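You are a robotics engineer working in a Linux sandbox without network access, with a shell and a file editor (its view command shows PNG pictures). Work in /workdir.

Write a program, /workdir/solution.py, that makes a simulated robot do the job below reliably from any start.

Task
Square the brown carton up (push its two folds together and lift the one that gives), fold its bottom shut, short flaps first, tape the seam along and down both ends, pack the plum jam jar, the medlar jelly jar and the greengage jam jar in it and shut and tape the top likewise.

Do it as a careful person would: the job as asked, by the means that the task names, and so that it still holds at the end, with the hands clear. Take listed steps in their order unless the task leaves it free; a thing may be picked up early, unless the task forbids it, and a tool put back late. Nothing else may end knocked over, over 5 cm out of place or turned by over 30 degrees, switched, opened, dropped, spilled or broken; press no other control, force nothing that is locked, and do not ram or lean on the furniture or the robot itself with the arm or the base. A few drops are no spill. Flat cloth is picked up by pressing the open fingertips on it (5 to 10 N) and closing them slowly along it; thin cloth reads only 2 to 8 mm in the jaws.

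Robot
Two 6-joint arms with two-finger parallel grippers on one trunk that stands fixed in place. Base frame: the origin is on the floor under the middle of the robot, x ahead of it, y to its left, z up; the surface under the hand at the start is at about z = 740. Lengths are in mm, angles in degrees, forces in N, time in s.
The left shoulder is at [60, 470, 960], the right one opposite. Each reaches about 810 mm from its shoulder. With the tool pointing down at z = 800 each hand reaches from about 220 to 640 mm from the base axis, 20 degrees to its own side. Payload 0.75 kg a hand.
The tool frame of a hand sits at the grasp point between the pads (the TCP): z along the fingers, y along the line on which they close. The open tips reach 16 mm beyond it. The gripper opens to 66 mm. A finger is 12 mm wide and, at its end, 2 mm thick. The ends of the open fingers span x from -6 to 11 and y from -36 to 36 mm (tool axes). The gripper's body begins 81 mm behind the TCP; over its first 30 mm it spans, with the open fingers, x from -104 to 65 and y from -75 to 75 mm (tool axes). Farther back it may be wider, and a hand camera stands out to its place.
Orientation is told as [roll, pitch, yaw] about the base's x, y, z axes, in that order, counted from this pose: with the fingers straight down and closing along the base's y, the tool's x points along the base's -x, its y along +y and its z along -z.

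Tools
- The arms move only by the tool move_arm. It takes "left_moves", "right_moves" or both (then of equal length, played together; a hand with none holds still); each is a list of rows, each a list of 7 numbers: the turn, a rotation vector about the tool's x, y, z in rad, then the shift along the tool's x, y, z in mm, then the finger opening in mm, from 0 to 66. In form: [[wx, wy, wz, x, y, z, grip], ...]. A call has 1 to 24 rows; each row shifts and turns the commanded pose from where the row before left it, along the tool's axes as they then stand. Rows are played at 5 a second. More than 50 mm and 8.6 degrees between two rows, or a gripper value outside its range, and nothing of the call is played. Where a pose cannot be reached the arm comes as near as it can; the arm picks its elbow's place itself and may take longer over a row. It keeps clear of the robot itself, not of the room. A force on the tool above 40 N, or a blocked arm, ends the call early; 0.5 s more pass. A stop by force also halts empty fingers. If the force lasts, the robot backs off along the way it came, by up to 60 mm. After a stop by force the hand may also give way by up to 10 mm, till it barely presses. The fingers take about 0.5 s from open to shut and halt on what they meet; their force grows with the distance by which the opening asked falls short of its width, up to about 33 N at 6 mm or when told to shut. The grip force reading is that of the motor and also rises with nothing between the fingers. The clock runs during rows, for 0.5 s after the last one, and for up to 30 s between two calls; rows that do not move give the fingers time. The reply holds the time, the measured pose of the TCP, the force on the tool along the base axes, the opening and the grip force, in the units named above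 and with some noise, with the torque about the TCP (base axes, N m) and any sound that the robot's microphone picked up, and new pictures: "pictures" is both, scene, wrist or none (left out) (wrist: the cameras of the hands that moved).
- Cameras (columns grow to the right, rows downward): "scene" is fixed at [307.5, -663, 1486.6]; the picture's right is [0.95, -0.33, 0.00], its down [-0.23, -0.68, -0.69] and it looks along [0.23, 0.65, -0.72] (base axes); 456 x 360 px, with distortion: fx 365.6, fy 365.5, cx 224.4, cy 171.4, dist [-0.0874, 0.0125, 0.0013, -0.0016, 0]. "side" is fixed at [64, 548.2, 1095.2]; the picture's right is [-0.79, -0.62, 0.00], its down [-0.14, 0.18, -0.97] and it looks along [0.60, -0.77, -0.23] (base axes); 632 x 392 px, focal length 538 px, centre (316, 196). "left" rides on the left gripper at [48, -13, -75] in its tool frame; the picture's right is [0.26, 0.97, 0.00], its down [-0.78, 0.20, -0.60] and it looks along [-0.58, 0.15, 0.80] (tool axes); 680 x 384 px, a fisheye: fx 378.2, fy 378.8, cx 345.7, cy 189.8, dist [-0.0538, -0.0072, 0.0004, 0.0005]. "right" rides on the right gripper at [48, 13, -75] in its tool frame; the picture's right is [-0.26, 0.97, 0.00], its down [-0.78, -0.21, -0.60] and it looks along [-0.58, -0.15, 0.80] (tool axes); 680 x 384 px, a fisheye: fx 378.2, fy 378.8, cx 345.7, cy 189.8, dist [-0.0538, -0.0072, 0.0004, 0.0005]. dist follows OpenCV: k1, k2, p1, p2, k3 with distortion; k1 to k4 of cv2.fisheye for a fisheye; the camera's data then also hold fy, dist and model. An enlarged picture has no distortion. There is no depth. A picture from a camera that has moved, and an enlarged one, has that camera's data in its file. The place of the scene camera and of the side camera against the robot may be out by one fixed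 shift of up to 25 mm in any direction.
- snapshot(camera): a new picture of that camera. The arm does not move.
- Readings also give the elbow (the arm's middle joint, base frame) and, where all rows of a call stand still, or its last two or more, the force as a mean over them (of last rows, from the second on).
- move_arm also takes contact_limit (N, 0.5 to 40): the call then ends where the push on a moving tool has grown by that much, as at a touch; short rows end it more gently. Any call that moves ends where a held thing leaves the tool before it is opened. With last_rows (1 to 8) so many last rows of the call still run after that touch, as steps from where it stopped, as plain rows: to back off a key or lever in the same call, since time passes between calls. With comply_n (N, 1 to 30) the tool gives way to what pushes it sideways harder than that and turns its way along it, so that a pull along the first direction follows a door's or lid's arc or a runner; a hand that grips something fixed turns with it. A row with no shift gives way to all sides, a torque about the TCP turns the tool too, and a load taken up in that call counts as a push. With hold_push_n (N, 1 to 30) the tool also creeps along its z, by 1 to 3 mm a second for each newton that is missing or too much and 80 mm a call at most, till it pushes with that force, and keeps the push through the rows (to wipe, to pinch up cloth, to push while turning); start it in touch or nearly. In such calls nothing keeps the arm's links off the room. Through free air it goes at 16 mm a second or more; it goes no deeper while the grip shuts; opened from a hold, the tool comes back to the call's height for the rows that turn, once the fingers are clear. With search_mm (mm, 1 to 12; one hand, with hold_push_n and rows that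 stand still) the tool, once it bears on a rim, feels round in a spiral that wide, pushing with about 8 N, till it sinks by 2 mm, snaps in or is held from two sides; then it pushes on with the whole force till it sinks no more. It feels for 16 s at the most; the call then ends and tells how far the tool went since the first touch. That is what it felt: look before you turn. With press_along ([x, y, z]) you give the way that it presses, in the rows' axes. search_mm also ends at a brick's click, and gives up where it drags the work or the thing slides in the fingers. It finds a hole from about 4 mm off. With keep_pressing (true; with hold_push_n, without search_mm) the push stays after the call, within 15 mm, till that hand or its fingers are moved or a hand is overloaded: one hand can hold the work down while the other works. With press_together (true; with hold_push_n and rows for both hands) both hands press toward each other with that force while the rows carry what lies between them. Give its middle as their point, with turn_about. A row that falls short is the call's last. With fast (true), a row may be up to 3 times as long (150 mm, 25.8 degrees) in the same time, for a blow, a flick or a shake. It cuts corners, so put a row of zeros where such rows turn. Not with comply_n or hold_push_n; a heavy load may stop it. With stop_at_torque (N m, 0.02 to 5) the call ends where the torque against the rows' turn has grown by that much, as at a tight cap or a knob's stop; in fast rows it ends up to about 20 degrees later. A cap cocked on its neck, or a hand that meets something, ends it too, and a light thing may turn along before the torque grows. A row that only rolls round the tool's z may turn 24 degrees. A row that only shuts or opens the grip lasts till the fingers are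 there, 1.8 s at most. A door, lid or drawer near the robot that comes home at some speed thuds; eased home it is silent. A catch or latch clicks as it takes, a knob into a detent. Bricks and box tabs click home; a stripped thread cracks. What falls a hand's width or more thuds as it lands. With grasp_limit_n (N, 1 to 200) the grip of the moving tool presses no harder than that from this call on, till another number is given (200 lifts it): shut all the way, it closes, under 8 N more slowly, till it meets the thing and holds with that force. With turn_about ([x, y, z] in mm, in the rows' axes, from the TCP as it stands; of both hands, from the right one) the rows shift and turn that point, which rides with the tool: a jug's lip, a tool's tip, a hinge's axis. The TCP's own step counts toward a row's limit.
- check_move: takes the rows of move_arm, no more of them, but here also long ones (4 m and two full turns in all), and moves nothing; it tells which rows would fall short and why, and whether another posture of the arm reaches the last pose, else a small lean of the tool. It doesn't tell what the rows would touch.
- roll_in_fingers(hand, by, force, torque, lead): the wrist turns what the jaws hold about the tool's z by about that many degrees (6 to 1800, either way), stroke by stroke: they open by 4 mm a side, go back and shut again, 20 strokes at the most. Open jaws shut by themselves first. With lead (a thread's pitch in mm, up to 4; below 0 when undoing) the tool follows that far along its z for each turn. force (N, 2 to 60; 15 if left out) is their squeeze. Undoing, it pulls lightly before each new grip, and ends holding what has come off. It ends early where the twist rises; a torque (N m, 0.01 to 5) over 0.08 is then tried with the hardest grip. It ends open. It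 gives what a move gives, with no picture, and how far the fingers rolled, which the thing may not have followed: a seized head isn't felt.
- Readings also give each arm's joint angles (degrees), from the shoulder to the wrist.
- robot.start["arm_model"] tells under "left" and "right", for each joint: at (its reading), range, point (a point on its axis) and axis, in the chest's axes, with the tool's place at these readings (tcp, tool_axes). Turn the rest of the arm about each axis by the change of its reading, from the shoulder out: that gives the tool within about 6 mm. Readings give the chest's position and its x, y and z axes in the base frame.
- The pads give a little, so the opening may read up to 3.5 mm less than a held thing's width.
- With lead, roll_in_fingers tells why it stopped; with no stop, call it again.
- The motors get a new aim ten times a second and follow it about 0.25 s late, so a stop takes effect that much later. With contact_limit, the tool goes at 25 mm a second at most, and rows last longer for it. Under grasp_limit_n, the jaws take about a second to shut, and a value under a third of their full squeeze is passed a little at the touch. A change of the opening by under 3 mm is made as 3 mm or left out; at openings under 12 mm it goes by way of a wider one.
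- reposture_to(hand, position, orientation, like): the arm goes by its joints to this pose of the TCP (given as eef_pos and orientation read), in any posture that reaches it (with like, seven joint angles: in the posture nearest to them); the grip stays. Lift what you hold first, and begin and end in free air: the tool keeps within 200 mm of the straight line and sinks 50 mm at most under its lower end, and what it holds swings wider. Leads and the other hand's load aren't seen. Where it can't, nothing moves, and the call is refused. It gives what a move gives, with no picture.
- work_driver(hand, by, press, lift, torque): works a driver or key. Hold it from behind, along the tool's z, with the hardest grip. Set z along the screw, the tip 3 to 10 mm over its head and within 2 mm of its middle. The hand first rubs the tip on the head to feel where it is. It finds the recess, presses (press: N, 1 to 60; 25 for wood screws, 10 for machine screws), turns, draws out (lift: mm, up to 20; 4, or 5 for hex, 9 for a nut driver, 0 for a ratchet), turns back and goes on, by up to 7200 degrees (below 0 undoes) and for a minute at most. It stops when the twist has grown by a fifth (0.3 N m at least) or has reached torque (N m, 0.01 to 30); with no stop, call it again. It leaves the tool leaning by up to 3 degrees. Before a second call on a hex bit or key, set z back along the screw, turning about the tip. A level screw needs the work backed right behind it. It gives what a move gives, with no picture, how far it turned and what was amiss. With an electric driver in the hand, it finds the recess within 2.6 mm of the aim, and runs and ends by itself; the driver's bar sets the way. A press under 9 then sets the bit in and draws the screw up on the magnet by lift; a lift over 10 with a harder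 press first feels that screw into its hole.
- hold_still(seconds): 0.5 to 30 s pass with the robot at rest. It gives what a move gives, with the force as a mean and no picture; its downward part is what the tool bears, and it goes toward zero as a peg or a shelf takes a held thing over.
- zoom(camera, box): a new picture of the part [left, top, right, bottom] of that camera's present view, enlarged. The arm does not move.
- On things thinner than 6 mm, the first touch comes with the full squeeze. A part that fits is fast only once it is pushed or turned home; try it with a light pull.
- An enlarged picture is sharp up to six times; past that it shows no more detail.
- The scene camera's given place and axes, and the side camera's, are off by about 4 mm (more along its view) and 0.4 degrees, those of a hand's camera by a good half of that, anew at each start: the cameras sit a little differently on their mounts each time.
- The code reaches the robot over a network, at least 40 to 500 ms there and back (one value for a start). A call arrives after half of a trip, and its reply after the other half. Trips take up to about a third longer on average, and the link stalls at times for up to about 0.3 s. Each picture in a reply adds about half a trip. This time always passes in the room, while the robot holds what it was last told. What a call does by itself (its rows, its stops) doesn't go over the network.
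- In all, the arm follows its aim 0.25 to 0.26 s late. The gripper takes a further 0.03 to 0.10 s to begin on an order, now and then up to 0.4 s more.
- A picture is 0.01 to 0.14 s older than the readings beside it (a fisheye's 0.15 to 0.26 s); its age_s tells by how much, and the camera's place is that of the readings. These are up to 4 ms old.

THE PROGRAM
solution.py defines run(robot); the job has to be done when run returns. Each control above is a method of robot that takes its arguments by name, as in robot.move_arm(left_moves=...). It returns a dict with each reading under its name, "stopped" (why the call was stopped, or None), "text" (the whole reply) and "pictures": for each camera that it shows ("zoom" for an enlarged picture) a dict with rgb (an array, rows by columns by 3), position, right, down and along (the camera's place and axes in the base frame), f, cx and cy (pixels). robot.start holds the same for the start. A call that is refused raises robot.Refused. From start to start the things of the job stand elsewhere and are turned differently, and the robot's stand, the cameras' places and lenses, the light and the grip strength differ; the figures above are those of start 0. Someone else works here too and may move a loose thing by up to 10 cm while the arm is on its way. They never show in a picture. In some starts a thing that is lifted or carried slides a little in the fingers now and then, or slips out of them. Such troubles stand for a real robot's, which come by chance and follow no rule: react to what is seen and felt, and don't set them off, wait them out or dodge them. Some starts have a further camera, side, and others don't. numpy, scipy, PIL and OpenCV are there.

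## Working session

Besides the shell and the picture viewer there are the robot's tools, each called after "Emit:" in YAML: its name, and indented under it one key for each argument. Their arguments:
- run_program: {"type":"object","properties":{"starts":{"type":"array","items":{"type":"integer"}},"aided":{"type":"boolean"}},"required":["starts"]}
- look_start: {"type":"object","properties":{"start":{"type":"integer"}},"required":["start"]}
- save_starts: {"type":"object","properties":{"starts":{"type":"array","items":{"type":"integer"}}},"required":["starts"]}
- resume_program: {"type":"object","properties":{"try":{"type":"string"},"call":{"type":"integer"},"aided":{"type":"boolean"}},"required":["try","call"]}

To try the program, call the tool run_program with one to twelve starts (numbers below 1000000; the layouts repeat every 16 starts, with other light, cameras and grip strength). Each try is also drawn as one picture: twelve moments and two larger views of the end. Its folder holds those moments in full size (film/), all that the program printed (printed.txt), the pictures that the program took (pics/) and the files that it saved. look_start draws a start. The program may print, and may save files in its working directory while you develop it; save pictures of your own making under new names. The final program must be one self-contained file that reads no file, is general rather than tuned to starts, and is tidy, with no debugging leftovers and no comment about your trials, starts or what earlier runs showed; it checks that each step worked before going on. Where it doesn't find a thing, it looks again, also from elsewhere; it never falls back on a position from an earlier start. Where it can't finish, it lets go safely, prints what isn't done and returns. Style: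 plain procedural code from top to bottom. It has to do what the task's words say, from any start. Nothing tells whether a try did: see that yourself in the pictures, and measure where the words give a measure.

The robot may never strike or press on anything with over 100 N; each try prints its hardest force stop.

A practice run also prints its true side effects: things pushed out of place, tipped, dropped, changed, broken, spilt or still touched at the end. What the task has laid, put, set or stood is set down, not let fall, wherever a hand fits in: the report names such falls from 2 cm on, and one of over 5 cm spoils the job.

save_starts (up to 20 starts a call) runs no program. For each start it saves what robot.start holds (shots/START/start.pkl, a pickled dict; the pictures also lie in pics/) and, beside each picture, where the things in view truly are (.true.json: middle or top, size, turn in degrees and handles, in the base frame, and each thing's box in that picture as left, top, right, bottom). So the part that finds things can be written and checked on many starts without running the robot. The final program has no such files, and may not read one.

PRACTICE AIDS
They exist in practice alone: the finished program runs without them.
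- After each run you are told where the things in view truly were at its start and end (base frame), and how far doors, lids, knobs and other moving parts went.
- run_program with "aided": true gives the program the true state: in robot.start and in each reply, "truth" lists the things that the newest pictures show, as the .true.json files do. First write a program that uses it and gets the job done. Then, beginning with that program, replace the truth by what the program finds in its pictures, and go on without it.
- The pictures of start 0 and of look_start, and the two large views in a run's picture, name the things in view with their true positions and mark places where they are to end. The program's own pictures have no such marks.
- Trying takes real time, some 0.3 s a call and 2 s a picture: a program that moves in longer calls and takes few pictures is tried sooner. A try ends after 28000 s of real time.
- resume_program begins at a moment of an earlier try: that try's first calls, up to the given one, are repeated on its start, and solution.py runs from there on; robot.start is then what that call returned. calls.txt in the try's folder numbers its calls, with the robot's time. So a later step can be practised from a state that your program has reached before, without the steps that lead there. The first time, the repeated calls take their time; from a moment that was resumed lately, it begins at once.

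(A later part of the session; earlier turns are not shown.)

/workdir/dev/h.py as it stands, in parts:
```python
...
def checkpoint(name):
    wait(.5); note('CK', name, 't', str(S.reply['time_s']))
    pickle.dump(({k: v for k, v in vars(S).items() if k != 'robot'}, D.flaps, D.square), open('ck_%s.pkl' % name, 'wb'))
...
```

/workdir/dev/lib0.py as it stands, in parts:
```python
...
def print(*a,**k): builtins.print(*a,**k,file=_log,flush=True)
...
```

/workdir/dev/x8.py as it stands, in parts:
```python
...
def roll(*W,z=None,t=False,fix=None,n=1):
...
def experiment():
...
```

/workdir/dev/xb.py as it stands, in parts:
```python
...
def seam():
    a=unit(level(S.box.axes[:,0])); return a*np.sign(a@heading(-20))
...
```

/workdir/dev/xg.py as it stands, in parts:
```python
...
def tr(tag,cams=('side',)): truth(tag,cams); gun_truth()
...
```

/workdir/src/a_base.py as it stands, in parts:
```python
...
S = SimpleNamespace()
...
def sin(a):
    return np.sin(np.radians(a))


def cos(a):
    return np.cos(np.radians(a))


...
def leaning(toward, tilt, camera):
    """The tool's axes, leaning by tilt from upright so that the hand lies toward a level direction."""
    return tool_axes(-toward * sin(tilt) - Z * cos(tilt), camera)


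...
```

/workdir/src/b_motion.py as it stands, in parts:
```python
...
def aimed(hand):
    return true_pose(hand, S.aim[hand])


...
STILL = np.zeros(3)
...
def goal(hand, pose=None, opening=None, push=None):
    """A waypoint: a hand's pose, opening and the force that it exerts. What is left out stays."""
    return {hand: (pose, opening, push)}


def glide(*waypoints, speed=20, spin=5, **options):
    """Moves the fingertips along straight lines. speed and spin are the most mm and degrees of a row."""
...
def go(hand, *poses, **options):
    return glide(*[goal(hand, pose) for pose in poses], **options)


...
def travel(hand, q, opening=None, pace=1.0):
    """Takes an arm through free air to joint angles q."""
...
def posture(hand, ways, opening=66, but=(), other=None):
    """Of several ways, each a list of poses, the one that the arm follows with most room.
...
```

```bash
cd /workdir; cat src/c_vision.py src/d_looking.py
```

```text
# ---------------------------------------------------------------- the carton's model

LENGTH, WIDTH, CARD, FLAP = 200.0, 140.0, 3.5, 70.0
WALLS = ("front", "back", "left", "right")


def carton(middle, axes, square=90.0, flaps=None):
    """A carton: its middle, its axes (along the seam, toward the top, from front to back), the angle
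    between its walls and the angles of the folded flaps, by (wall, end), with end +1 for the top."""
    return SimpleNamespace(middle=middle, axes=axes, square=square, flaps=dict(flaps or {}))


def wall_frame(box, wall):
    """A wall's middle, its lengthwise direction, its outward normal, its half length and half height."""
    along, up, back = box.axes.T
    across = along * cos(box.square) + back * sin(box.square)
    if wall in ("front", "back"):
        s = 1 if wall == "back" else -1
        return box.middle + s * (across * WIDTH + back * CARD) / 2, along, s * back, LENGTH / 2, 48.0
    s = 1 if wall == "right" else -1
    out = s * np.cross(up, across)
    return box.middle + (s * along * LENGTH + out * CARD) / 2, across, out, WIDTH / 2, 44.5


def hinge(box, wall, end):
    """The middle of a flap's crease, the direction of the unfolded flap and the wall's outward normal."""
    middle, _, out, _, height = wall_frame(box, wall)
    return middle + end * height * box.axes[:, 1], end * box.axes[:, 1], out


def on_flap(crease, angle, radius, above=0.0):
    """A point at a radius from the crease and some way over the outer face of a flap folded by angle."""
    pivot, up, out = crease
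    return pivot + radius * (up * cos(angle) - out * sin(angle)) + (above + CARD / 2) * (out * cos(angle) + up * sin(angle))


def panels(box):
    """The walls and flaps as blocks."""
    blocks = []
    for wall in WALLS:
        middle, along, out, half, height = wall_frame(box, wall)
        blocks.append((middle, np.column_stack([along, box.axes[:, 1], out]), vec(half, height, CARD / 2)))
        for end in (1, -1):
            pivot, up, _ = hinge(box, wall, end)
            angle = box.flaps.get((wall, end), 0)
            way = up * cos(angle) - out * sin(angle)
            blocks.append((pivot + way * FLAP / 2, np.column_stack([along, way, np.cross(along, way)]),
                           vec(half - 3.8, FLAP / 2, CARD / 2)))
    return blocks


def brown_part(box):
    """The panels as they look: their cut edges are dark."""
    return [(middle, axes, half - vec(0, 0, .9)) for middle, axes, half in panels(box)]


def flat_carton(x, y, yaw):
    return carton(vec(x, y, TABLE + CARD + 2.45), turn(Z * yaw), 2.0)


# ---------------------------------------------------------------- cameras

def project(camera, points):
    c = (points - camera.position) @ camera.axes
    k = camera.dist
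    if camera.fisheye:
        r = norm(c[..., :2]) + 1e-9
        t = np.minimum(np.arctan2(r, c[..., 2]), 1.6)
        x, y = np.moveaxis(c[..., :2], -1, 0) * t * (1 + t**2 * (k[0] + t**2 * (k[1] + t**2 * (k[2] + t**2 * k[3])))) / r
    else:
        x, y = np.clip(np.moveaxis(c[..., :2], -1, 0) / np.maximum(c[..., 2], 1), -1.5, 1.5)
        r2 = x * x + y * y
        s = 1 + r2 * (k[0] + r2 * (k[1] + r2 * k[4]))
        x, y = x * s + 2 * k[2] * x * y + k[3] * (r2 + 2 * x * x), y * s + k[2] * (r2 + 2 * y * y) + 2 * k[3] * x * y
    return np.stack([x, y], -1) * camera.focal + camera.centre


def nudged(camera, d):
    return SimpleNamespace(**{**vars(camera), "position": camera.position + d[:3], "axes": turn(d[3:6]) @ camera.axes})


def placed(view, errors=None):
    """A hand camera's view, put where the arm's errors say that it was."""
    errors = S.errors[view.hand] if errors is None else errors
    p, R = true_pose(view.hand, view.joints[view.hand], errors)
    return SimpleNamespace(**{**vars(view), "position": p + R @ (view.mount[0] + errors[2, :3]),
                              "axes": R @ turn(errors[2, 3:]) @ view.mount[1], "errors": errors})


def ramp(v, low, high):
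    return np.clip((v - low) / (high - low), 0, 1)


def make_view(name, picture, reply):
    """A picture with its camera, its colour measures and the part that the robot itself does not hide."""
    view = SimpleNamespace(
        hand=name if name in HANDS else None, rgb=picture["rgb"], position=np.array(picture["position"]),
        axes=np.column_stack([picture[k] for k in ("right", "down", "along")]),
        focal=vec(picture["f"], picture.get("fy", picture["f"])), centre=vec(picture["cx"], picture["cy"]),
        dist=picture.get("dist", np.zeros(5)), fisheye=picture.get("model") == "fisheye",
        joints={h: read_joints(reply, h) for h in HANDS})
    if view.hand:
        tcp, R = read_pose(reply, name)
        view.mount = (R.T @ (view.position - tcp) - TCP_TO_TIP, R.T @ view.axes)
        view = placed(view)
    smooth = cv2.GaussianBlur(view.rgb.astype(np.float32), (0, 0), .8) + 4
    view.red, view.yellow = np.log(smooth[..., 0] / smooth[..., 1]), np.log(smooth[..., 1] / smooth[..., 2])
    view.light = np.log(smooth.mean(2) + 10)
    view.brown = ramp(view.red + view.yellow, .3, .5) * ramp(view.red, 0, .1) * ramp(view.yellow - .55 * view.red, 0, .12)
    hidden = np.zeros(view.red.shape, np.uint8)
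    spokes = unit(np.array([(x, y, z) for x in (-1, 0, 1) for y in (-1, 0, 1) for z in (-1, 0, 1) if x or y or z], float))
    for hand in HANDS:
        balls = arm_balls(hand, view.joints[hand], reply[hand + "_gripper_width"])
        n = len(FINGER_BALLS)
        groups = [balls[:n], balls[n:2 * n]] + ([] if hand == name else list(balls[2 * n:, None]))
        for group in groups:
            points = (group[:, None, :3] + spokes * (group[:, None, 3:] + (3 if hand == name else 14))).reshape(-1, 3)
            points = points[unit(points - view.position) @ view.axes[:, 2] > .1]
            if len(points):
                cv2.fillConvexPoly(hidden, cv2.convexHull(project(view, points).astype(np.int32)), 1)
    view.clear = 1 - hidden.astype(np.float32)
    return view


def sample(image, uv):
    uv = np.atleast_3d(uv.astype(np.float32)) if uv.ndim == 3 else uv[None].astype(np.float32)
    return cv2.remap(image, uv[..., 0], uv[..., 1], cv2.INTER_LINEAR).squeeze()


# ---------------------------------------------------------------- fitting outlines

def first_hit(eye, points, blocks, shrink=0.0):
    """The share of the way from the eye to each point at which a block is first met."""
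    first = np.full(points.shape[:-1], np.inf)
    for middle, axes, half in blocks:
        start, way = (eye - middle) @ axes, (points - eye) @ axes + 1e-9
        a, b = (shrink - half - start) / way, (half - shrink - start) / way
        enter, leave = np.minimum(a, b).max(-1), np.maximum(a, b).min(-1)
        first = np.where((enter < leave) & (enter > 0), np.minimum(first, enter), first)
    return first


def block_points(blocks, index, local):
    middles, axes = (np.array([b[k] for b in blocks])[index] for k in (0, 1))
    return middles + np.einsum("nij,nj->ni", axes, local)


def outline(eye, blocks, spacing=9):
    """Points on the blocks' visible outlines: block, place and outward way in its axes, and whether
    only background lies beyond."""
    index, local, outward = [], [], []
    for i, (middle, axes, half) in enumerate(blocks):
        seen_from = (eye - middle) @ axes
        for k in np.flatnonzero(half > 5):
            u, v = (k + 1) % 3, (k + 2) % 3
            for su, sv in ((1, 1), (1, -1), (-1, 1), (-1, -1)):
                if (su * seen_from[u] > half[u]) == (sv * seen_from[v] > half[v]):
                    continue
                n = int(2 * half[k] / spacing)
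                p = np.zeros((n, 3))
                p[:, k], p[:, u], p[:, v] = ((np.arange(n) + .5) / n * 2 - 1) * half[k], su * half[u], sv * half[v]
                way = unit(np.cross(p - seen_from, np.eye(3)[k]))
                index += [i] * n
                local.append(p)
                outward.append(way * np.sign(way[:, u] * su + way[:, v] * sv)[:, None])
    index, local, outward = np.array(index), np.vstack(local), np.vstack(outward)
    points = block_points(blocks, index, local)
    distance = norm(points - eye)
    near, far = (block_points(blocks, index, local + d * outward) for d in (2.5, 6))
    beyond = first_hit(eye, near, blocks)
    keep = (first_hit(eye, points, blocks, .3) > 1 - 2 / distance) & (beyond > 1 + 8 / distance)
    keep &= first_hit(eye, points, [DECK], -12) > 1
    return index[keep], local[keep], outward[keep], (np.isinf(beyond) & np.isinf(first_hit(eye, far, blocks)))[keep]


def edge_evidence(view, model, x, scale):
    """Across each outline point, how much each place looks like that edge; and how the points move with x."""
    camera, blocks = model(x)
    index, local, outward, rim = outline(camera.position, blocks)

    def pixels(values, offset=0):
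        camera, blocks = model(values)
        return project(camera, block_points(blocks, index, local + offset))

    uv = pixels(x)
    normal = unit(pixels(x, outward) - uv)
    slopes = np.stack([((pixels(x + .1 * e) - uv) * normal).sum(1) / .1 for e in np.eye(len(x))], 1)
    width = int(np.clip(scale / 2, 2, 8))
    reach = int(2.5 * scale + width + 1)
    across = np.arange(-reach, reach + 1.0)
    grid = uv[:, None] + across[:, None] * normal[:, None]

    def profile(image):
        return sum(sample(image, grid + k * normal[:, None, ::-1] * [1, -1]) for k in (-3, 0, 3)) / 3

    def fall(image, w):
        return cv2.filter2D(profile(image), -1, np.r_[np.ones(w), 0, -np.ones(w)][None] / w)

    clear = cv2.erode((profile(view.clear) > .99).astype(np.uint8), np.ones((1, 2 * width + 1), np.uint8))
    inner = .4 * ramp(np.abs(fall(view.light, 2)), 0, .25) ** 2 * (scale < 8)
    evidence = np.where(rim[:, None], ramp(fall(view.brown, width), 0, 1) ** 2, inner) * clear
    return evidence, across, slopes, rim & (clear[:, reach] > 0)


def fit_outline(views, model, spread, scales):
    """Finds the values x, around zero by spread, for which model(view, x) = (camera, blocks) fits the views.

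    Returns x, its covariance and the share of the silhouette that was found.
    """
    x, prior = np.zeros(len(spread)), np.diag(1 / np.square(spread))
    for scale in scales:
        found = [edge_evidence(v, lambda values: model(v, values), x, scale) for v in views]
        evidence, slopes, rim = (np.concatenate([f[k] for f in found]) for k in (0, 2, 3))
        across, step = found[0][1], np.zeros(len(x))
        for _ in range(4):
            likely = evidence * np.exp(-.5 * ((across - (slopes @ step)[:, None]) / scale) ** 2)
            weight = likely.max(1) / (likely.max(1) + .1) / (scale * scale + 1) / 4
            information = slopes.T * weight @ slopes + prior
            step = np.linalg.solve(information, slopes.T * weight @ (likely @ across / (likely.sum(1) + 1e-9)) - prior @ x)
        x = x + step
    return x, np.linalg.inv(information), (likely.max(1)[rim] > .15).sum() / max(rim.sum(), 25)


def fingertips(view):
    """Where the corners of the open fingertips should lie in a hand's view."""
    p, R = true_pose(view.hand, view.joints[view.hand], view.errors)
    return project(view, p + np.array([(6, 33.2, 0), (6, -33.2, 0)]) @ R.T)


def find_fingertips(views):
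    """Where they do lie. The fingers stand still in the views of a hand, while the room moves."""
    light = np.mean([cv2.GaussianBlur(v.rgb.max(2).astype(np.float32), (0, 0), .7) for v in views], 0)
    corners = []
    for slant, corner in zip((.35, -.35), fingertips(views[0])):
        left, top = (corner - 45).astype(int)
        window = light[top:top + 110, left:left + 90]
        rows, columns = np.nonzero(window < np.percentile(window, [10, 75]).mean())
        height = rows + slant * columns
        highest = height < height.min() + 1.5
        corners.append((left + columns[highest].mean(), top + rows[highest].mean()))
    return np.array(corners)


def calibrate(views, place):
    """Finds the arms' errors and the flat carton's place (x, y, yaw) from hand views of it."""
    spread = np.array([[1, 1, 1, 3, 3, 3], [2.5, 2.5, 2.5, .3, .3, .3], [2.3, 2.3, 2.3, .3, .3, .3]])
    slack = np.diag(np.square([.7, .7, .7, .15, .15, .15]))
    own = {h: [v for v in views if v.hand == h] for h in HANDS}
    tips = {h: find_fingertips(own[h]) for h in HANDS}
    for doubt, scales in ((4, (32, 24, 16, 10, 6, 4, 2.5)), (1.5, (10, 6, 4, 2.5, 1.5)), (1, (4, 2.5, 1.5, 1.5))):
        blocks, start, sightings = brown_part(flat_carton(*place)), place, []
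        for view in map(placed, views):
            d, covariance, share = fit_outline([view], lambda v, x: (nudged(v, x), blocks), doubt * vec(4, 4, 4, 1, 1, 1), scales)
            if share > .6:
                sightings.append((view, nudged(view, d), np.linalg.inv(np.linalg.cholesky(covariance + slack))))

        def misfit(x):
            errors, W = dict(zip(HANDS, x[3:].reshape(2, 3, 6) * spread)), turn(Z * (x[2] - start[2]))
            rows = [x[3:]] + [(fingertips(placed(own[h][0], errors[h])) - tips[h]).ravel() / 1.5 for h in HANDS]
            for view, seen, whiten in sightings:
                camera = placed(view, errors[view.hand])
                position = W.T @ (camera.position - vec(*x[:2], 0)) + vec(*start[:2], 0)
                rows.append(whiten @ np.r_[position - seen.position, turn_of(W.T @ camera.axes @ seen.axes.T)])
            return np.concatenate(rows)

        best = least_squares(misfit, np.r_[place, np.ravel([S.errors[h] / spread for h in HANDS])], loss="soft_l1", f_scale=2, max_nfev=12)
        place, S.errors = best.x[:3], dict(zip(HANDS, best.x[3:].reshape(2, 3, 6) * spread))
    agree = [s[0].hand for s, r in zip(sightings, norm(best.fun[44:].reshape(-1, 6))) if r < 5]
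    return place, min(agree.count(h) for h in HANDS)


# ---------------------------------------------------------------- looking

def begin(robot):
    S.robot, S.things = robot, {}
    S.errors, S.load = {h: np.zeros((3, 6)) for h in HANDS}, {h: np.zeros((0, 4)) for h in HANDS}
    S.weight, S.point = {h: 0 for h in HANDS}, {h: STILL for h in HANDS}
    S.aim, S.command, S.lead, S.trim, S.push, S.unsure = {}, {}, {}, {}, {}, {}
    take(robot.start)
    S.opening = {h: min(max(width(h), 0), 66) for h in HANDS}
    for hand in HANDS:
        start_afresh(hand)


def look(name):
    wait(.5)
    return make_view(name, S.robot.snapshot(camera=name)["pictures"][name], S.reply)


def camera_pose(hand, target, toward, elevation, distance, roll=0):
    """The pose at which a hand's camera faces a target from a level direction."""
    s = SIDE[hand]
    along = -toward * cos(elevation) - Z * sin(elevation)
    R = turn(along * roll) @ tool_axes(along, np.cross(along, Z)) @ tool_axes(vec(-.58, .15 * s, .8), vec(.26 * s, .97, 0)).T
    return target - along * distance - R @ (vec(48, -13 * s, -75) - TCP_TO_TIP), R


def face(hand, target, bearing, elevation, distance):
    """Takes a hand to where its camera faces a target, as nearly from the given side as it can."""
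    best, blocks = (-1e9, None), obstacles()
    for swing in (0, -20, 20, -45, 45):
        for rise in (0, 12, -12):
            for roll in range(0, 360, 30):
                pose = camera_pose(hand, target, heading(bearing + swing), min(elevation + rise, 88), distance, roll)
                q, room = joints_for(hand, pose, 1)
                score = -abs(swing) - abs(rise) - .1 * np.abs(q - S.aim[hand]).sum()
                if room > 8 and score > best[0] and clearance(hand, q, 66, blocks) > 25:
                    best = score, q
    if best[1] is None:
        raise Trouble("the %s hand finds no place to look from" % hand)
    travel(hand, best[1], 66)


def put_carton(box):
    S.box, S.things["carton"] = box, panels(box)


def fit_carton(views, box, doubt, flaps=None):
    """Fits a carton that stands on the table to the views.

    doubt is in mm; flaps gives the doubt in the angles of those that may have moved.
    """
    flaps = flaps or {}

    def shaped(x):
        angles = {**box.flaps, **{key: box.flaps.get(key, 0) + a for key, a in zip(flaps, x[7:])}}
        return carton(box.middle + x[:3], turn(x[3:6]) @ box.axes, box.square + x[6], angles)

    def model(view, x):
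        return view, brown_part(shaped(x))

    spread = vec(doubt, doubt, 2, 1, 1, doubt / 2, doubt / 3, *flaps.values())
    scales = [s for s in (32, 24, 16, 10, 6, 4, 2.5, 1.5, 1.5) if s < 1.5 * max([doubt, *flaps.values()]) + 3]
    x, _, share = fit_outline(views, model, spread, scales)
    return shaped(x), share
```

```bash
cd /workdir; for f in h.py mk.py fake.py xb.py xg.py x6.py x7.py x8.py; do echo "#### $f"; cat dev/$f; done
```

```text
#### h.py

# ---------------------------------------------------------------- dev harness
import sys, pickle, builtins, base64, traceback, time
from PIL import Image
_log = open('log.txt', 'w')
def _f(a):
    if isinstance(a, dict): return ' '.join('%s:%s' % (k if not isinstance(k, tuple) else k[0][0] + 'tb'[k[1] < 0], _f(v)) for k, v in a.items())
    if isinstance(a, (list, tuple, np.ndarray)): return '(' + ' '.join(_f(x) for x in a) + ')'
    if isinstance(a, (float, np.floating)): return ('%.2f' % a).rstrip('0').rstrip('.') if abs(a) < 1 else ('%.1f' % a).replace('.0', '') if abs(a) < 20 else '%.0f' % a
    return str(a)
def note(*a): builtins.print(*[_f(x) for x in a], file=_log, flush=True)
D = SimpleNamespace(n=0, T={}, flaps={}, square=2., fake=False)
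def shot(cam, name):
    r = S.robot.snapshot(camera=cam); D.n += 1
    for t in r.get('truth') or []: D.T[t['name']] = t
    if not D.fake: Image.fromarray(r['pictures'][cam]['rgb']).save('%02d_%s.png' % (D.n, name))
    return r
def true_box(T):
    for n, t in T.items():
        w = n.split()
        if n.endswith('wall'): D.square = 180 - t['now'] if 'back' in n else t['now']
        if n.endswith('flap'): D.flaps[w[2], 1 if w[3] == 'top' else -1] = t['now']
    box = carton(np.zeros(3), np.eye(3), D.square, D.flaps); a = []; b = []
    for n, t in T.items():
        w = n.split()
        if n == 'brown carton' or n.endswith('wall'): a.append(wall_frame(box, w[2] if len(w) > 2 else 'front')[0]); b.append(t['centre'])
        if n.endswith('flap'):
            k = w[2], 1 if w[3] == 'top' else -1; H = hinge(box, *k); a += [H[0], on_flap(H, D.flaps[k], 35.3, -CARD / 2)]; b += [t['pivot'], t['centre']]
    if len(a) < 4: return None
    a = np.array(a); b = np.array(b); R = Rotation.align_vectors(b - b.mean(0), a - a.mean(0))[0].as_matrix()
    return carton(b.mean(0) - R @ a.mean(0), R, D.square, D.flaps)
def show(box): return 'C', np.round(box.middle), 'yaw', azimuth(box.axes[:, 0]), 'up', np.round(box.axes[:, 1] * 57.3), 'sq', box.square, {k: round(v) for k, v in box.flaps.items() if abs(v) > 2.5}
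def truth(tag, cams=('side',), hands=HANDS):
    if D.fake: return getattr(S, 'box', None)
    D.T = {}
    for c in cams:
        try: shot(c, tag)
        except S.robot.Refused: shot('scene', tag)
    box = true_box(D.T)
    note(tag, *(show(box) if box else ()), *[x for h in hands for x in (h[0].upper(), np.round(lag(h)), np.round(S.reply[h + '_ft_force']), round(width(h)))])
    return box
def zoom_at(cam, P, rad, name):
    if D.fake: return
    r = S.robot.snapshot(camera=cam); v = make_view(cam, r['pictures'][cam], S.reply); u = project(v, P); k = v.focal[0] * rad / norm(P - v.position); H, W = v.rgb.shape[:2]
    r = S.robot.zoom(camera=cam, box=[int(b) for b in (max(0, u[0] - k * W / H), max(0, u[1] - k), min(W, u[0] + k * W / H), min(H, u[1] + k))]); D.n += 1
    Image.fromarray(r['pictures']['zoom']['rgb']).save('%02d_%s.png' % (D.n, name))
def checkpoint(name):
    wait(.5); note('CK', name, 't', str(S.reply['time_s']))
    pickle.dump(({k: v for k, v in vars(S).items() if k != 'robot'}, D.flaps, D.square), open('ck_%s.pkl' % name, 'wb'))
def keep(name, obj):
    if not D.fake: pickle.dump(obj, open(name + '.pkl', 'wb'))
_play0=play; SERVO=[]
def play(track, **o):
    r=_play0(track, **o); who=sys._getframe(1).f_code.co_name
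    if r: SERVO.extend((who,h,S.aim[h],S.lead[h],S.trim[h].copy(),S.joints[h],S.reply[h+'_ft_force'],S.push[h],S.reply[h+'_wrist_torque'],S.command[h]) for h in track[0])
    return r
def run(robot):
    begin(robot)
    if STATE:
        s, D.flaps, D.square = pickle.loads(base64.b64decode(STATE)); vars(S).update(s); take(robot.start)
    try: experiment()
    except Exception: note(*[l.strip() for l in traceback.format_exc().split('\n') if l.strip(' ~^')][-9:]) if not D.fake else traceback.print_exc()
    keep('servo',SERVO)
#### mk.py
"""python3 dev/mk.py EXP1,EXP2 [runs/X/ck_name.pkl] : builds the dev solution.py, prints the resume call"""
import sys,glob,pickle,base64,os,re
src=''.join(open(f).read() for f in sorted(glob.glob('/workdir/src/[a-y]_*.py')))
state=''
if len(sys.argv)>2:
    s=pickle.load(open(sys.argv[2],'rb')); t=s[0]['reply']['time_s']; pickle.dump(s,open('/tmp/ck.pkl','wb')); s[0].pop('reply'); state=base64.b64encode(pickle.dumps(s)).decode()
    d=os.path.dirname(sys.argv[2]); c=[l.split()[0] for l in open(d+'/calls.txt') if abs(float(l.split()[1])-t)<.06]; print('resume',os.path.basename(d),c)
open('/workdir/solution.py','w').write(src+open('/workdir/dev/h.py').read()+'STATE=%r\n'%state+''.join(open('/workdir/dev/%s.py'%f).read() for f in sys.argv[1].split(',')))
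#### fake.py
"""dry run of the dev solution.py from the checkpoint last built in: kinematics only"""
import sys,os,pickle
src=open('/workdir/solution.py').read(); os.makedirs('/tmp/fk',exist_ok=True); os.chdir('/tmp/fk')
exec(compile(src,'solution.py','exec')); D.fake=True
r0=pickle.load(open(sys.argv[1] if len(sys.argv)>1 else '/tmp/ck.pkl','rb')); r0=r0[0]['reply'] if 'reply' in r0[0] else r0[1]
class Fake:
    Refused=KeyboardInterrupt
    def __init__(s): s.n=0; s.first=True; s.start=r0
    def reply(s):
        r=dict(r0,text='',stopped=None,pictures={})
        for h in HANDS:
            p,R=links(h,S.aim[h])[:2]; r[h+'_eef_pos']=p; r[h+'_orientation']=Rotation.from_matrix(R@TOOL_DOWN).as_euler('xyz',degrees=True); r[h+'_joint angles']=np.insert(S.aim[h],2,0); r[h+'_gripper_width']=S.opening[h]
        return r
    def move_arm(s,**k): return s.reply()
    snapshot=zoom=hold_still=move_arm
    def reposture_to(s,hand,like,**k): S.aim[hand]=np.delete(like,2); return s.reply()
_play=play
def play(track,**o):
    w={}
    for st in track:
        q={h:st[h][:2] if h in st else (S.aim[h],S.opening[h]) for h in HANDS}; B={h:arm_balls(h,*q[h]) for h in HANDS}; g={'arms':ball_gap(*B.values())-6}
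        for h in st:
            b=B[h][18:40]; g[h[0]+' fixed']=block_gap(b,FIXED)-6
            for n,bl in S.things.items(): g[h[0]+' '+n]=block_gap(b,bl)-2
        for k,v in g.items(): w[k]=min(w.get(k,0),round(float(v)))
    w={k:v for k,v in w.items() if v<0}
    if w:
        f=sys._getframe(1)
        while f.f_code.co_name in('glide','shift','grip','settle','travel','go','force_through'): f=f.f_back
        note('HIT',w,src.split('\n')[f.f_lineno-1].strip()[:60])
    return _play(track,**o)
def look(name): return None
def fit_carton(views,box,*a,**k): return box,1
if 'fake_hooks' in globals(): fake_hooks()
run(Fake()); print(open('log.txt').read())
#### xb.py
def up_end(): return 1 if S.box.axes[2,1]>0 else -1
def seam():
    a=unit(level(S.box.axes[:,0])); return a*np.sign(a@heading(-20))
def wall_toward(d): return max(WALLS,key=lambda w:wall_frame(S.box,w)[2]@d)
def crease(d): return hinge(S.box,wall_toward(d),up_end())
def set_flap(d,a): S.box.flaps[wall_toward(d),up_end()]=a; put_carton(S.box)
def survey(doubt,fl):
    b=S.box
    for h in HANDS: face(h,b.middle+Z*40,SIDE[h]*100,55,330)
    V=[look(h) for h in HANDS]
    b,sh=fit_carton(V,b,doubt,{(w,up_end()):fl for w in WALLS}); note(sh,*show(b)); put_carton(b)
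#### xg.py
GUN_BALLS=np.array([(-104+a,59+b,0,40) for a in(-20,20) for b in(-20,20)]+[(0,5,12,20),(0,5,-14,20),(-35,20,0,28),(-150,0,-20,14)]+[(u,32,-3,19) for u in(-180,-215,-250,-280)],float)
def gun_truth():
    if D.fake: return
    t=D.T.get('red tape gun')
    if not t: return
    p,R=where('right'); c=R.T@(np.array(t['centre'])-vec(5,-1.5,0)-p); h=R.T@(np.array(t['handles'][0])-vec(5,-1.5,0)-p); A=S.gunR; c=A.T@c+S.gunP; h=A.T@h+S.gunP
    note('   gun c',c-vec(-138.5,50.5,-3),'rot',wrap(azimuth(c-h)-azimuth(vec(93.4,17,0))),'droop',np.degrees(np.arcsin((c-h)[2]/95)),'roller lag',np.round(lag('right')+(R-aimed('right')[1])@S.point['right']))
def gpose(p,G): return p+G@S.gunP,G@S.gunR.T
def at(s,h,e,side=0):
    b=S.box; a=seam(); u=a*cos(e)-Z*sin(e); w=np.cross(a,Z); G=np.column_stack([u,np.cross(w,u),w])
    return gpose(b.middle+a*s+Z*(49.75+h)+w*side,G)
def tr(tag,cams=('side',)): truth(tag,cams); gun_truth()
def fetch():
    G=turn(Z*10); O=vec(439-6,-441+2,772)+G@vec(138.5,-50.5,0); S.gun=(O,G); S.gunP=vec(-181,32,-27); S.gunR=tool_axes(-Z,X).T
    P=gpose(O,G); i,q=posture('right',[[moved(P,Z*90),P]],44,but=['gun'])
    travel('right',q,44); go('right',moved(P,Z*55)); settle('right'); go('right',P,speed=10); settle('right'); grip('right',0)
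    del S.things['gun']; go('right',moved(P,Z*200),speed=8)
    S.gunP=vec(-181,32,-23); S.gunR=tool_axes(-Z*cos(45)+X*sin(45),X).T
    S.load['right']=np.c_[(GUN_BALLS[:,:3]-S.gunP)@S.gunR.T,GUN_BALLS[:,3]]; S.weight['right']=4.7; S.point['right']=S.gunR@-S.gunP
    grip('right',0); tr('lift',('scene',))
#### x6.py
def longs():
    b=S.box; a=seam(); o=np.cross(Z,a); P=b.middle+Z*44.5-o*22; RH=leaning(-o,15,o)
    i,q=posture('right',[[(P+Z*z,RH) for z in(95,0)]],40)
    travel('right',q,38); go('right',(P+Z*30,RH)); settle('right'); go('right',(P+Z*3,RH),speed=8)
    grip('right',66); go('right',(P-Z*12,RH),speed=4); truth('down')
    H=crease(o); Rs=[leaning(o,45,s*a) for s in(1,-1)]; down=unit(o-Z)
    pose=lambda an,ab,R:(on_flap(H,an,46,ab)+down*33,R)
    i,q=posture('left',[[moved(pose(0,30,R),Z*20),pose(0,0,R),pose(90,0,R)] for R in Rs],66,but=['carton']); R=Rs[i]
    travel('left',q,66); go('left',pose(0,15,R)); settle('left')
    for an in range(0,91,10):
        force_through(goal('left',pose(an,1,R)),speed=6)
        if an%30==0: truth('p%d'%an)
    force_through(*[goal('left',pose(90,1,R))]*2); truth('pushed'); set_flap(o,90)
    grip('right',38); go('right',(P+Z*85,RH))
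    H=crease(-o); R=leaning(-o,42,o); pose=lambda an,ab,r=54:(on_flap(H,an,r,ab),R)
    i,q=posture('right',[[moved(pose(0,35),Z*20),pose(0,0),pose(90,0)]],0,but=['carton'])
    travel('right',q,0); go('right',pose(0,15)); settle('right')
    for an in range(0,91,10):
        force_through(goal('right',pose(an,2))|goal('left'),speed=6)
        if an%30==0: truth('p%d'%an)
    force_through(*[goal('right',pose(90,1))|goal('left')]*2); truth('pushed'); wait(15)
    S.trim={h:np.zeros(6) for h in HANDS}
    glide({h:(moved(aimed(h),Z*60+o*SIDE[h]*45),None,None) for h in HANDS}); set_flap(o,52); set_flap(-o,52); set_flap(a,89); set_flap(-a,89); truth('rel')
    survey(6,6); checkpoint('shut')
#### x7.py
PATH=[(135,-45,90),(115,12,90),(20,12,85),(-60,12,65),(-115,12,45),(-115,-45,40),(-115,-45,70)]
def experiment():
    longs(); fetch(); b=S.box; a=seam(); o=np.cross(Z,a)
    i,q=posture('right',[[at(*p) for p in PATH]],18,but=['carton'])
    travel('right',q,pace=.6); settle('right'); tr('up',('scene','side'))
    T=b.middle+Z*49.75-a*55; Rs=[leaning(-a,35,s*a) for s in(1,-1)]
    i,q=posture('left',[[(T+Z*z,R) for z in(80,0)] for R in Rs],but=['carton']); RL=Rs[i]
    travel('left',q,46); go('left',(T+Z*48,RL)); settle('left')
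    glide(goal('left',(T+Z*22,RL),None,-Z*10),goal('left',(T+Z*10,RL),34,-Z*14),goal('left',(T+Z*1,RL),24,-Z*17),speed=4); settle('left',most=5); tr('held',('scene','side'))
    checkpoint('gunup')
    def step(s,h,e,push,**k): force_through(goal('right',at(s,h,e),None,push)|goal('left'),**{'speed':5,'spin':3,**k})
    step(120,-45,90,STILL); step(115.5,-45,90,-a*4); tr('touch'); zoom_at('side',b.middle+a*100,90,'z')
    for h in(-30,-15,0): step(115.5,h,90,-a*4)
    tr('wall'); zoom_at('side',b.middle+a*100,90,'z')
    for t in(30,60,90): step(103.5+12*cos(t),12*sin(t),90,-(a*cos(t)+Z*sin(t))*4)
    step(80,12,90,-Z*5); tr('top'); zoom_at('side',b.middle+a*100,90,'z')
    for s in(60,40,20): step(s,12,88,-Z*5)
    tr('mid',('scene','side')); zoom_at('side',b.middle+a*70+Z*30,90,'z')
    checkpoint('mid')
#### x8.py
def roller(s,h,e,fa=0,fz=0):
    a=seam(); p,R=at(s,h,e); push=a*fa+Z*fz
    S.twist=18*(np.cross(R@S.point['right'],-push)+np.cross(R@S.load['right'][:,:3].mean(0),-4.7*Z))@R[:,2]/1000
    return goal('right',(p,R@turn(-Z*S.twist)),None,push)
def roll(*W,z=None,t=False,fix=None,n=1):
    b=S.box; a=seam(); o=np.cross(Z,a); h='right'
    glide(*[roller(*x) for x in W],speed=4,spin=2.5)
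    if fix is not None:
        for k in range(n):
            if correct(h,2.5,.6,fix)>1.5 and n>1: glide(goal(h),goal(h))
    q=S.joints[h]; pt=S.point[h]
    p,R=where(h); d=p+R@turn(Z*S.twist)@pt-b.middle-Z*49.75; B=np.array([a,Z,-o])
    J=np.array([strain(h,q,e,pt) for e in np.eye(3)]).T*JOINT_STIFFNESS[:,None]; tau=(S.aim[h]+S.trim[h]+strain(h,q,S.push[h],pt)-q)*JOINT_STIFFNESS
    wt=1/vec(.15,1.3,1.3,.25,.2,.04); f=np.linalg.lstsq(J*wt[:,None],tau*wt,rcond=None)[0]
    note(W[-1],'roller',np.round(B@d),'got',np.round(B@f,1),'tw',S.twist,'err',np.round(S.aim[h]-q,1))
    if t: shot('side','t'); gun_truth()
    if z is not None: zoom_at('side',b.middle+a*z+Z*20,70,'z')
def experiment():
    b=S.box; a=seam(); o=np.cross(Z,a); S.trim['right']=np.zeros(6)
    roll((124,-55,90),fix=STILL,n=2); roll((115.5,-55,90,-1),(115.5,-55,90,-5),t=1,z=100,fix=a,n=2)
    for h in(-45,-35,-25): roll((115.5,h,90,-5,1),z=100,fix=a,t=h==-25)
    roll((115.5,-6,90,-3,1.5),fix=a); S.trim['right']=np.zeros(6)
    roll((113,3,90,-2.5,1.5),(106,10,90,-2.5,1.5),(101,13,90,-2.5,1),z=100,t=1); roll((92,13,90,-2,0),z=100)
    roll((84,12,90,-1.5,-4),z=100,fix=Z); roll((45,12,90,-1.5,-4),fix=Z); roll((8,12,89,-1.5,-4),z=50,t=1)
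    checkpoint('mid')
```

```bash
cd /workdir
cat runs/049_start4/log.txt; ls runs/049_start4; python3 dev/mk.py xb,xg,x8 runs/049_start4/ck_mid.pkl; sed -n 1,60p runs/045_start4/log.txt; ls runs
```

```text
(124 -55 90) roller (123 -56 -2) got (-0.3 -0.4 0.2) tw 0.05 err (0 -0 -0.2 -0.4 0.3 0)
(116 -55 90 -5) roller (119 -50 1) got (-5.1 0.8 -3.2) tw -12.9 err (0.4 0 0.9 0.1 -0.8 -0.2)
   gun c (-5.5 7.1 -0.42) rot 8.6 droop -0.56 roller lag (3 -2 5)
(116 -45 90 -5 1) roller (120 -41 -0) got (-5.4 3.3 -2.8) tw -13.3 err (0.4 -0.2 1 -0.1 -0.7 0.4)
(116 -35 90 -5 1) roller (119 -34 1) got (-5.1 1.2 -2.8) tw -13.3 err (0.4 -0.4 0.9 0.3 -0.4 -0.7)
(116 -25 90 -5 1) roller (120 -22 -1) got (-5.3 1.1 -2.8) tw -13.3 err (0.4 -0.5 1.1 -0 -0.5 -0.2)
   gun c (-3.8 7.9 -0.74) rot 8.9 droop -0.66 roller lag (5 -1 3)
(116 -6 90 -3 1.5) roller (114 -3 -3) got (-1.9 -5 -4.9) tw -8.4 err (0.3 -0.5 1 -0.2 -0.4 -1.6)
(101 13 90 -2.5 1) roller (85 13 -4) got (0 -1.4 -0.4) tw -6.8 err (-0.8 -0.2 0.1 -0.4 -0.4 -2.4)
   gun c (-2.7 3 -1.1) rot 4.4 droop -1.5 roller lag (-13 10 1)
(92 13 90 -2 0) roller (82 14 -4) got (-0.5 -4.4 -0.9) tw -5.1 err (-0.3 -0.1 0.1 -0.6 -0.2 -1.9)
(84 12 90 -1.5 -4) roller (79 12 -0) got (-0.5 -10.8 -2) tw -2.2 err (0.1 0 -0.2 -0.5 -0 -1)
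(45 12 90 -1.5 -4) roller (45 12 1) got (-1.2 -7.3 -2) tw -2.2 err (0.2 -0.2 0.2 -0.4 -0.4 0.3)
(8 12 89 -1.5 -4) roller (6 11 0) got (-0.7 -8 -1.8) tw -2.3 err (0 -0.1 0.1 -0.1 -0.2 -0.4)
   gun c (-0.75 -0.96 1.1) rot -0.56 droop 0.2 roller lag (-2 1 -0)
CK mid t 463.5
01_t.png
02_z.png
03_z.png
04_z.png
05_t.png
06_z.png
07_t.png
08_z.png
09_z.png
10_z.png
11_t.png
12_z.png
calls.txt
ck_mid.pkl
film
film.png
log.txt
pics
printed.txt
servo.pkl
solution.py
resume 049_start4 ['283']
(113 2 90) roller (108 2 1) F (5 -3 -1)
(105 8 90) roller (101 6 -1) F (9 -1 -5)
(98 12 90) roller (98 7 3) F (9 -1 -7)
(88 12 90) roller (96 8 3) F (9 -0 -6)
s88 C (359 -98 859) yaw -20 up (-0 -0 -57) sq 88 fb:90 bb:90 lb:90 rb:90 ft:4 L (-4 -1 2) (-3 -1 18) 25 R (3 -3 -4) (11 3 -0) 23
   gun c (-2.4 2.1 -0.69) rot 4.9 droop -1.2 roller lag (7 -6 -4)
off C (360 -94 859) yaw -20 up (-0 0 -57) sq 88 fb:90 bb:90 lb:90 rb:90 L (0 -1 -6) (1 -1 -2) 24 R (-2 -0 0) (5 4 2) 22
   gun c (-0.28 -2.9 1.3) rot -1.9 droop 0.77 roller lag (-2 1 0)
posture left 23 0 (49 35 63 33 52 124)
B C (361 -94 859) yaw -20 up (0 -0 -57) sq 88 fb:90 bb:90 lb:90 rb:90 bt:3 L (0 0 4) (4 -3 23) 0 R (-3 -1 0) (4 2 -0) 22
   gun c (-0.13 -2.9 0.89) rot -2.2 droop 0.18 roller lag (-3 1 0)
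(-12 12 83) roller (-14 13 -0) F (3 1 -5)
(-32 12 75) roller (-33 14 -3) F (1 -0 -5)
(-52 12 66) roller (-53 15 -3) F (0 1 -3)
(-72 12 57) roller (-74 15 -2) F (1 -0 0)
(-92 12 48) roller (-94 16 -4) F (2 -2 4)
(-101 11 45) roller (-92 16 5) F (3 -4 4)
(-110 5 43) roller (-95 16 3) F (2 -1 4)
(-116 -6 42) roller (-101 8 -1) F (-1 6 -2)
s-115 C (361 -93 859) yaw -20 up (0 -0 -57) sq 88 fb:90 bb:90 lb:90 rb:90 bt:3 L (0 2 3) (3 -3 22) 0 R (6 -2 7) (-1 2 6) 22
   gun c (-2.2 -0.04 3.3) rot 2.9 droop 2.4 roller lag (14 -4 14)
(-116 -18 42) roller (-90 -5 -0) F (-1 5 -1)
(-116 -32 42) roller (-88 -26 1) F (-1 5 -2)
(-116 -45 42) roller (-86 -42 4) F (0 6 0)
CK down t 490.6
(-116 -45 52) roller (-84 -37 1) F (-3 5 -4)
s-115 C (361 -93 859) yaw -20 up (0 -0 -57) sq 88 fb:90 bb:90 lb:90 rb:90 bt:3 L (0 2 3) (2 -2 23) 0 R (24 -12 5) (-1 5 5) 28
   gun c (-17.6 14.5 10.2) rot 18.6 droop 15.3 roller lag (30 -12 8)
(-119 -45 60) roller (-84 -34 -5) F (-3 6 -2)
s-118 C (361 -93 859) yaw -20 up (0 0 -57) sq 88 fb:90 bb:90 lb:90 rb:90 bt:3 L (0 2 3) (3 -2 22) 0 R (25 -11 8) (-2 3 6) 28
   gun c (-18.3 14.7 12.6) rot 20 droop 17.9 roller lag (34 -8 11)
(-123 -45 70) roller (-87 -33 -12) F (-1 7 -1)
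s-122 C (361 -93 859) yaw -20 up (0 -0 -57) sq 88 fb:90 bb:90 lb:90 rb:90 bt:3 L (0 2 3) (3 -2 23) 0 R (32 -11 13) (-0 1 7) 28
   gun c (-21 15.7 16.7) rot 22 droop 24 roller lag (37 -2 12)
(-145 -45 70) roller (-144 -44 -1) F (1 -5 5)
s-145 C (361 -93 859) yaw -20 up (0 -0 -57) sq 88 fb:90 bb:90 lb:90 rb:90 bt:3 L (0 2 3) (2 -2 23) 0 R (2 0 1) (-1 -5 -5) 20
   gun c (-2 -3.4 13.8) rot -3.6 droop 10.6 roller lag (1 1 1)
CK cut t 505.9
002_start12
003_start12
004_start12
005_start2
006_start2
007_start2
008_start2
009_start15
010_start15
011_start4
012_start4
013_start4
014_start4
015_start4
016_start4
017_start4
018_start4
019_start4
020_start4
021_start4
022_start4
023_start4
024_start4
025_start4
026_start4
027_start4
028_start4
029_start4
030_start4
031_start4
032_start4
033_start4
034_start4
034_start6
035_start4
036_start4
037_start4
038_start4
039_start4
040_start4
041_start4
042_start4
043_start4
044_start4
045_start4
046_start4
047_start4
048_start4
049_start4
```

```bash
cd /workdir; tail -22 runs/045_start4/solution.py | cut -c1-260; cat shots/4/pics/*scene*.true.json 2>/dev/null | python3 -c "
import json,sys
d=json.load(sys.stdin)
for t in (d if isinstance(d,list) else d.get('things',d)):
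    print(str(t)[:330])
" | grep -i -E "gun|jar|tape" 
```

```text
    def step(s,h,e,t,N,T,log=1):
        n=a*cos(t)+Z*sin(t); tan=-a*sin(t)+Z*cos(t)
        glide(goal('right',at(s,h,e),None,-n*N+tan*T),speed=4,spin=3); correct('right',MOST,.6,n*(N>0))
        if log:
            p,R=where('right'); d=p+R@S.point['right']-b.middle-Z*49.75; F=np.array(S.reply['right_ft_force'])
            note((s,h,e),'roller',np.round((d@a,d[2],-d@o)),'F',np.round([F@a,F[2],-F@o]))
        if log>1: tr('s%d'%s)
    step(120,-45,90,0,0,0,0); step(116,-45,90,0,3,0,0)
    for h in(-32,-18,-7): step(115.5,h,90,0,3,2,0)
    step(113,2,90,25,3,2); step(105,8,90,45,3,2.5); step(98,12,90,70,3,2.5); step(88,12,90,90,3,2,2); zoom_at('side',b.middle+a*100+Z*30,70,'z')
    for s in(68,48,28,8): step(s,12,89,90,3,2,0)
    S.trim['left']=np.zeros(6); p,R=aimed('left'); glide(goal('left',(p+Z*8,R),None,STILL),goal('left',(p+Z*60-a*20,R))); tr('off')
    T=b.middle+Z*49.75+a*30+o*50; RL=leaning(Y,40,-Y)
    i,q=posture('left',[[(T+Z*z,RL) for z in(60,0)]],0,but=['carton']); travel('left',q,0); go('left',(T+Z*8,RL)); glide(goal('left',(T,RL),None,-Z*16),speed=3); tr('B')
    for s,e in((-12,83),(-32,75),(-52,66),(-72,57),(-92,48)): step(s,12,e,90,3,2,1)
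    zoom_at('side',b.middle+Z*30,120,'z')
    step(-101,11,45,110,3,1); step(-110,5,43,140,3,1); step(-115.5,-6,42,175,3,2,2); 
    for h in(-18,-32,-45): step(-115.5,h,42,180,3,2)
    zoom_at('side',b.middle-a*100+Z*30,70,'z'); checkpoint('down')
    for e in(52,60,70): step(-115.5-max(0,-11.5*cos(e)+24.5*sin(e)-12),-45,e,180,3,0,2); zoom_at('side',b.middle-a*100+Z*30,70,'z')
    S.trim['right']=np.zeros(6); step(-145,-45,70,180,0,0,2); zoom_at('side',b.middle-a*100+Z*30,70,'z')
    checkpoint('cut')
{'name': 'plum jam jar', 'centre': [576.0, 185.0, 772.0], 'size': [51.0, 51.0, 64.0], 'yaw': -12.0, 'tilt': 0, 'foot_top_z': [740.0, 804.0], 'box': [157, 188, 166, 209]}
{'name': 'medlar jelly jar', 'centre': [343.0, 278.0, 772.0], 'size': [51.0, 51.0, 64.0], 'yaw': -140.0, 'tilt': 0, 'foot_top_z': [740.0, 804.0], 'box': [183, 236, 195, 258]}
{'name': 'greengage jam jar', 'centre': [433.0, 246.0, 772.0], 'size': [51.0, 51.0, 64.0], 'yaw': 154.0, 'tilt': 0, 'foot_top_z': [740.0, 804.0], 'box': [172, 219, 187, 239]}
```

```bash
cd /workdir; python3 - <<'E'
s=open('dev/x8.py').read()
open('dev/xr.py','w').write(s[:s.index('def experiment')])
open('dev/x9.py','w').write('''def experiment():
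    b=S.box; a=seam(); o=np.cross(Z,a)
    S.trim['left']=np.zeros(6); p,R=aimed('left'); glide(goal('left',(p+Z*8,R),None,STILL),goal('left',(p+Z*60-a*20,R)))
    T=b.middle+Z*49.75+a*30+o*50; RL=leaning(Y,40,-Y)
    i,q=posture('left',[[(T+Z*z,RL) for z in(60,0)]],0,but=['carton']); travel('left',q,0); go('left',(T+Z*8,RL)); glide(goal('left',(T,RL),None,-Z*16),speed=3); tr('B')
    for s,e in((-25,77),(-58,62),(-88,47)): roll((s,12,e,-1.5,-3),fix=Z,t=s<-80)
    S.trim['right']=np.zeros(6)
    roll((-96,13,44,-2.5,0),z=-100); roll((-112,12,42,-2.5,0),z=-100,t=1); roll((-118,4,42,-1,-1)); roll((-116,-8,42,1,-1.5),z=-100)
    roll((-115.5,-12,42,4,-1.5),fix=a,t=1)
    for h in(-30,-48): roll((-115.5,h,42,4,-1.5),fix=a,z=-100)
    checkpoint('down')
    for e in(52,60,70): roll((-115.5-max(0,-11.5*cos(e)+24.5*sin(e)-12),-48,e,4,-1.5),fix=a,z=-100,t=1)
    S.trim['right']=np.zeros(6); roll((-150,-48,70,0,0),z=-100,t=1)
    checkpoint('cut')
''')
E
python3 dev/mk.py xb,xg,xr,x9 runs/049_start4/ck_mid.pkl; python3 dev/fake.py | grep -v roller
```

```text
resume 049_start4 ['283']
posture left 23 0 (49 35 63 33 52 124)
CK down t 463.5
CK cut t 463.5
```

Emit:
resume_program:
  try: "049_start4"
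  call: 283
  aided: true

```text
start 4: the program ran to its end; ended at 523 s after 46 calls; force stops 0; side effects: jam carton back bottom is still touched; jam tape gun is still touched; picture: runs/050_start4/film.png
truly, at the start (base frame, mm): brown carton middle [395.0, 4.0, 742.0], turned -79.0 degrees; plum jam jar middle [576.0, 185.0, 772.0], turned -12.0 degrees; brown carton inside top [353.0, -4.0, 813.0], turned -79.0 degrees; medlar jelly jar middle [343.0, 278.0, 772.0], turned -140.0 degrees; greengage jam jar middle [433.0, 246.0, 772.0], turned 154.0 degrees; brown carton left bottom flap middle [310.0, 18.0, 748.0], turned to 0.0 degrees (shut 90.0, open 0.0); brown carton front bottom flap middle [312.0, -12.0, 742.0], turned to 0.0 degrees (shut 90.0, open 0.0); brown carton left wall middle [389.0, 33.0, 748.0], turned to 2.0 degrees (shut 90.0, open 0.0); brown carton back bottom flap middle [339.0, -149.0, 751.0], turned to 0.0 degrees (shut 90.0, open 0.0); brown carton back wall middle [421.0, -134.0, 751.0], turned to 178.0 degrees (shut 90.0, open 0.0); brown carton left top flap middle [467.0, 49.0, 748.0], turned to 0.0 degrees (shut 90.0, open 0.0); brown carton front top flap middle [477.0, 20.0, 742.0], turned to 0.0 degrees (shut 90.0, open 0.0); brown carton right bottom flap middle [348.0, -178.0, 744.0], turned to -0.0 degrees (shut 90.0, open 0.0); brown carton right wall middle [427.0, -163.0, 744.0], turned to 2.0 degrees (shut 90.0, open 0.0); brown carton back top flap middle [503.0, -118.0, 751.0], turned to 0.0 degrees (shut 90.0, open 0.0); brown carton right top flap middle [505.0, -148.0, 744.0], turned to -0.0 degrees (shut 90.0, open 0.0)
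truly, at the end (base frame, mm): brown carton middle [332.0, -162.0, 859.0], turned -20.0 degrees; plum jam jar middle [588.0, 198.0, 772.0], turned -12.0 degrees; brown carton inside top [357.0, -95.0, 901.0], turned -20.0 degrees; medlar jelly jar middle [343.0, 278.0, 772.0], turned -140.0 degrees; greengage jam jar middle [422.0, 259.0, 772.0], turned 161.0 degrees; brown carton back bottom flap middle [375.0, -63.0, 907.0], turned to 90.3 degrees (shut 90.0, open 0.0); brown carton back wall middle [387.0, -30.0, 859.0], turned to 92.4 degrees (shut 90.0, open 0.0); brown carton right bottom flap middle [422.0, -118.0, 903.0], turned to 90.0 degrees (shut 90.0, open 0.0); red tape gun middle [212.0, -49.0, 1008.0], turned -35.0 degrees; brown carton front bottom flap middle [345.0, -129.0, 907.0], turned to 90.3 degrees (shut 90.0, open 0.0); brown carton left bottom flap middle [297.0, -74.0, 903.0], turned to 90.0 degrees (shut 90.0, open 0.0); brown carton right wall middle [455.0, -132.0, 859.0], turned to 87.6 degrees (shut 90.0, open 0.0); brown carton back top flap middle [387.0, -30.0, 775.0], turned to 0.7 degrees (shut 90.0, open 0.0); brown carton left wall middle [264.0, -61.0, 859.0], turned to 87.6 degrees (shut 90.0, open 0.0); brown carton right top flap middle [455.0, -132.0, 779.0], turned to -0.0 degrees (shut 90.0, open 0.0); brown carton front top flap middle [333.0, -161.0, 775.0], turned to 2.1 degrees (shut 90.0, open 0.0)
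truly, parts that move: brown carton left bottom flap turns from 90 (shut) to 0 (open) degrees: 0 at the start, 0 to 90 on the way, 90 at the end; brown carton front bottom flap turns from 90 (shut) to 0 (open) degrees: 0 at the start, 0 to 90.3 on the way, 90.3 at the end; brown carton left wall turns from 90 (shut) to 0 (open) degrees: 2 at the start, 2 to 87.6 on the way, 87.6 at the end; brown carton back bottom flap turns from 90 (shut) to 0 (open) degrees: 0 at the start, 0 to 90.3 on the way, 90.3 at the end; brown carton back wall turns from 90 (shut) to 0 (open) degrees: 178 at the start, 92.4 to 178 on the way, 92.4 at the end; brown carton left top flap turns from 90 (shut) to 0 (open) degrees: 0 at the start, 0 to 0 on the way, 0 at the end; brown carton front top flap turns from 90 (shut) to 0 (open) degrees: 0 at the start, 0 to 4 on the way, 2.1 at the end; brown carton right bottom flap turns from 90 (shut) to 0 (open) degrees: -0 at the start, -0 to 90 on the way, 90 at the end
```

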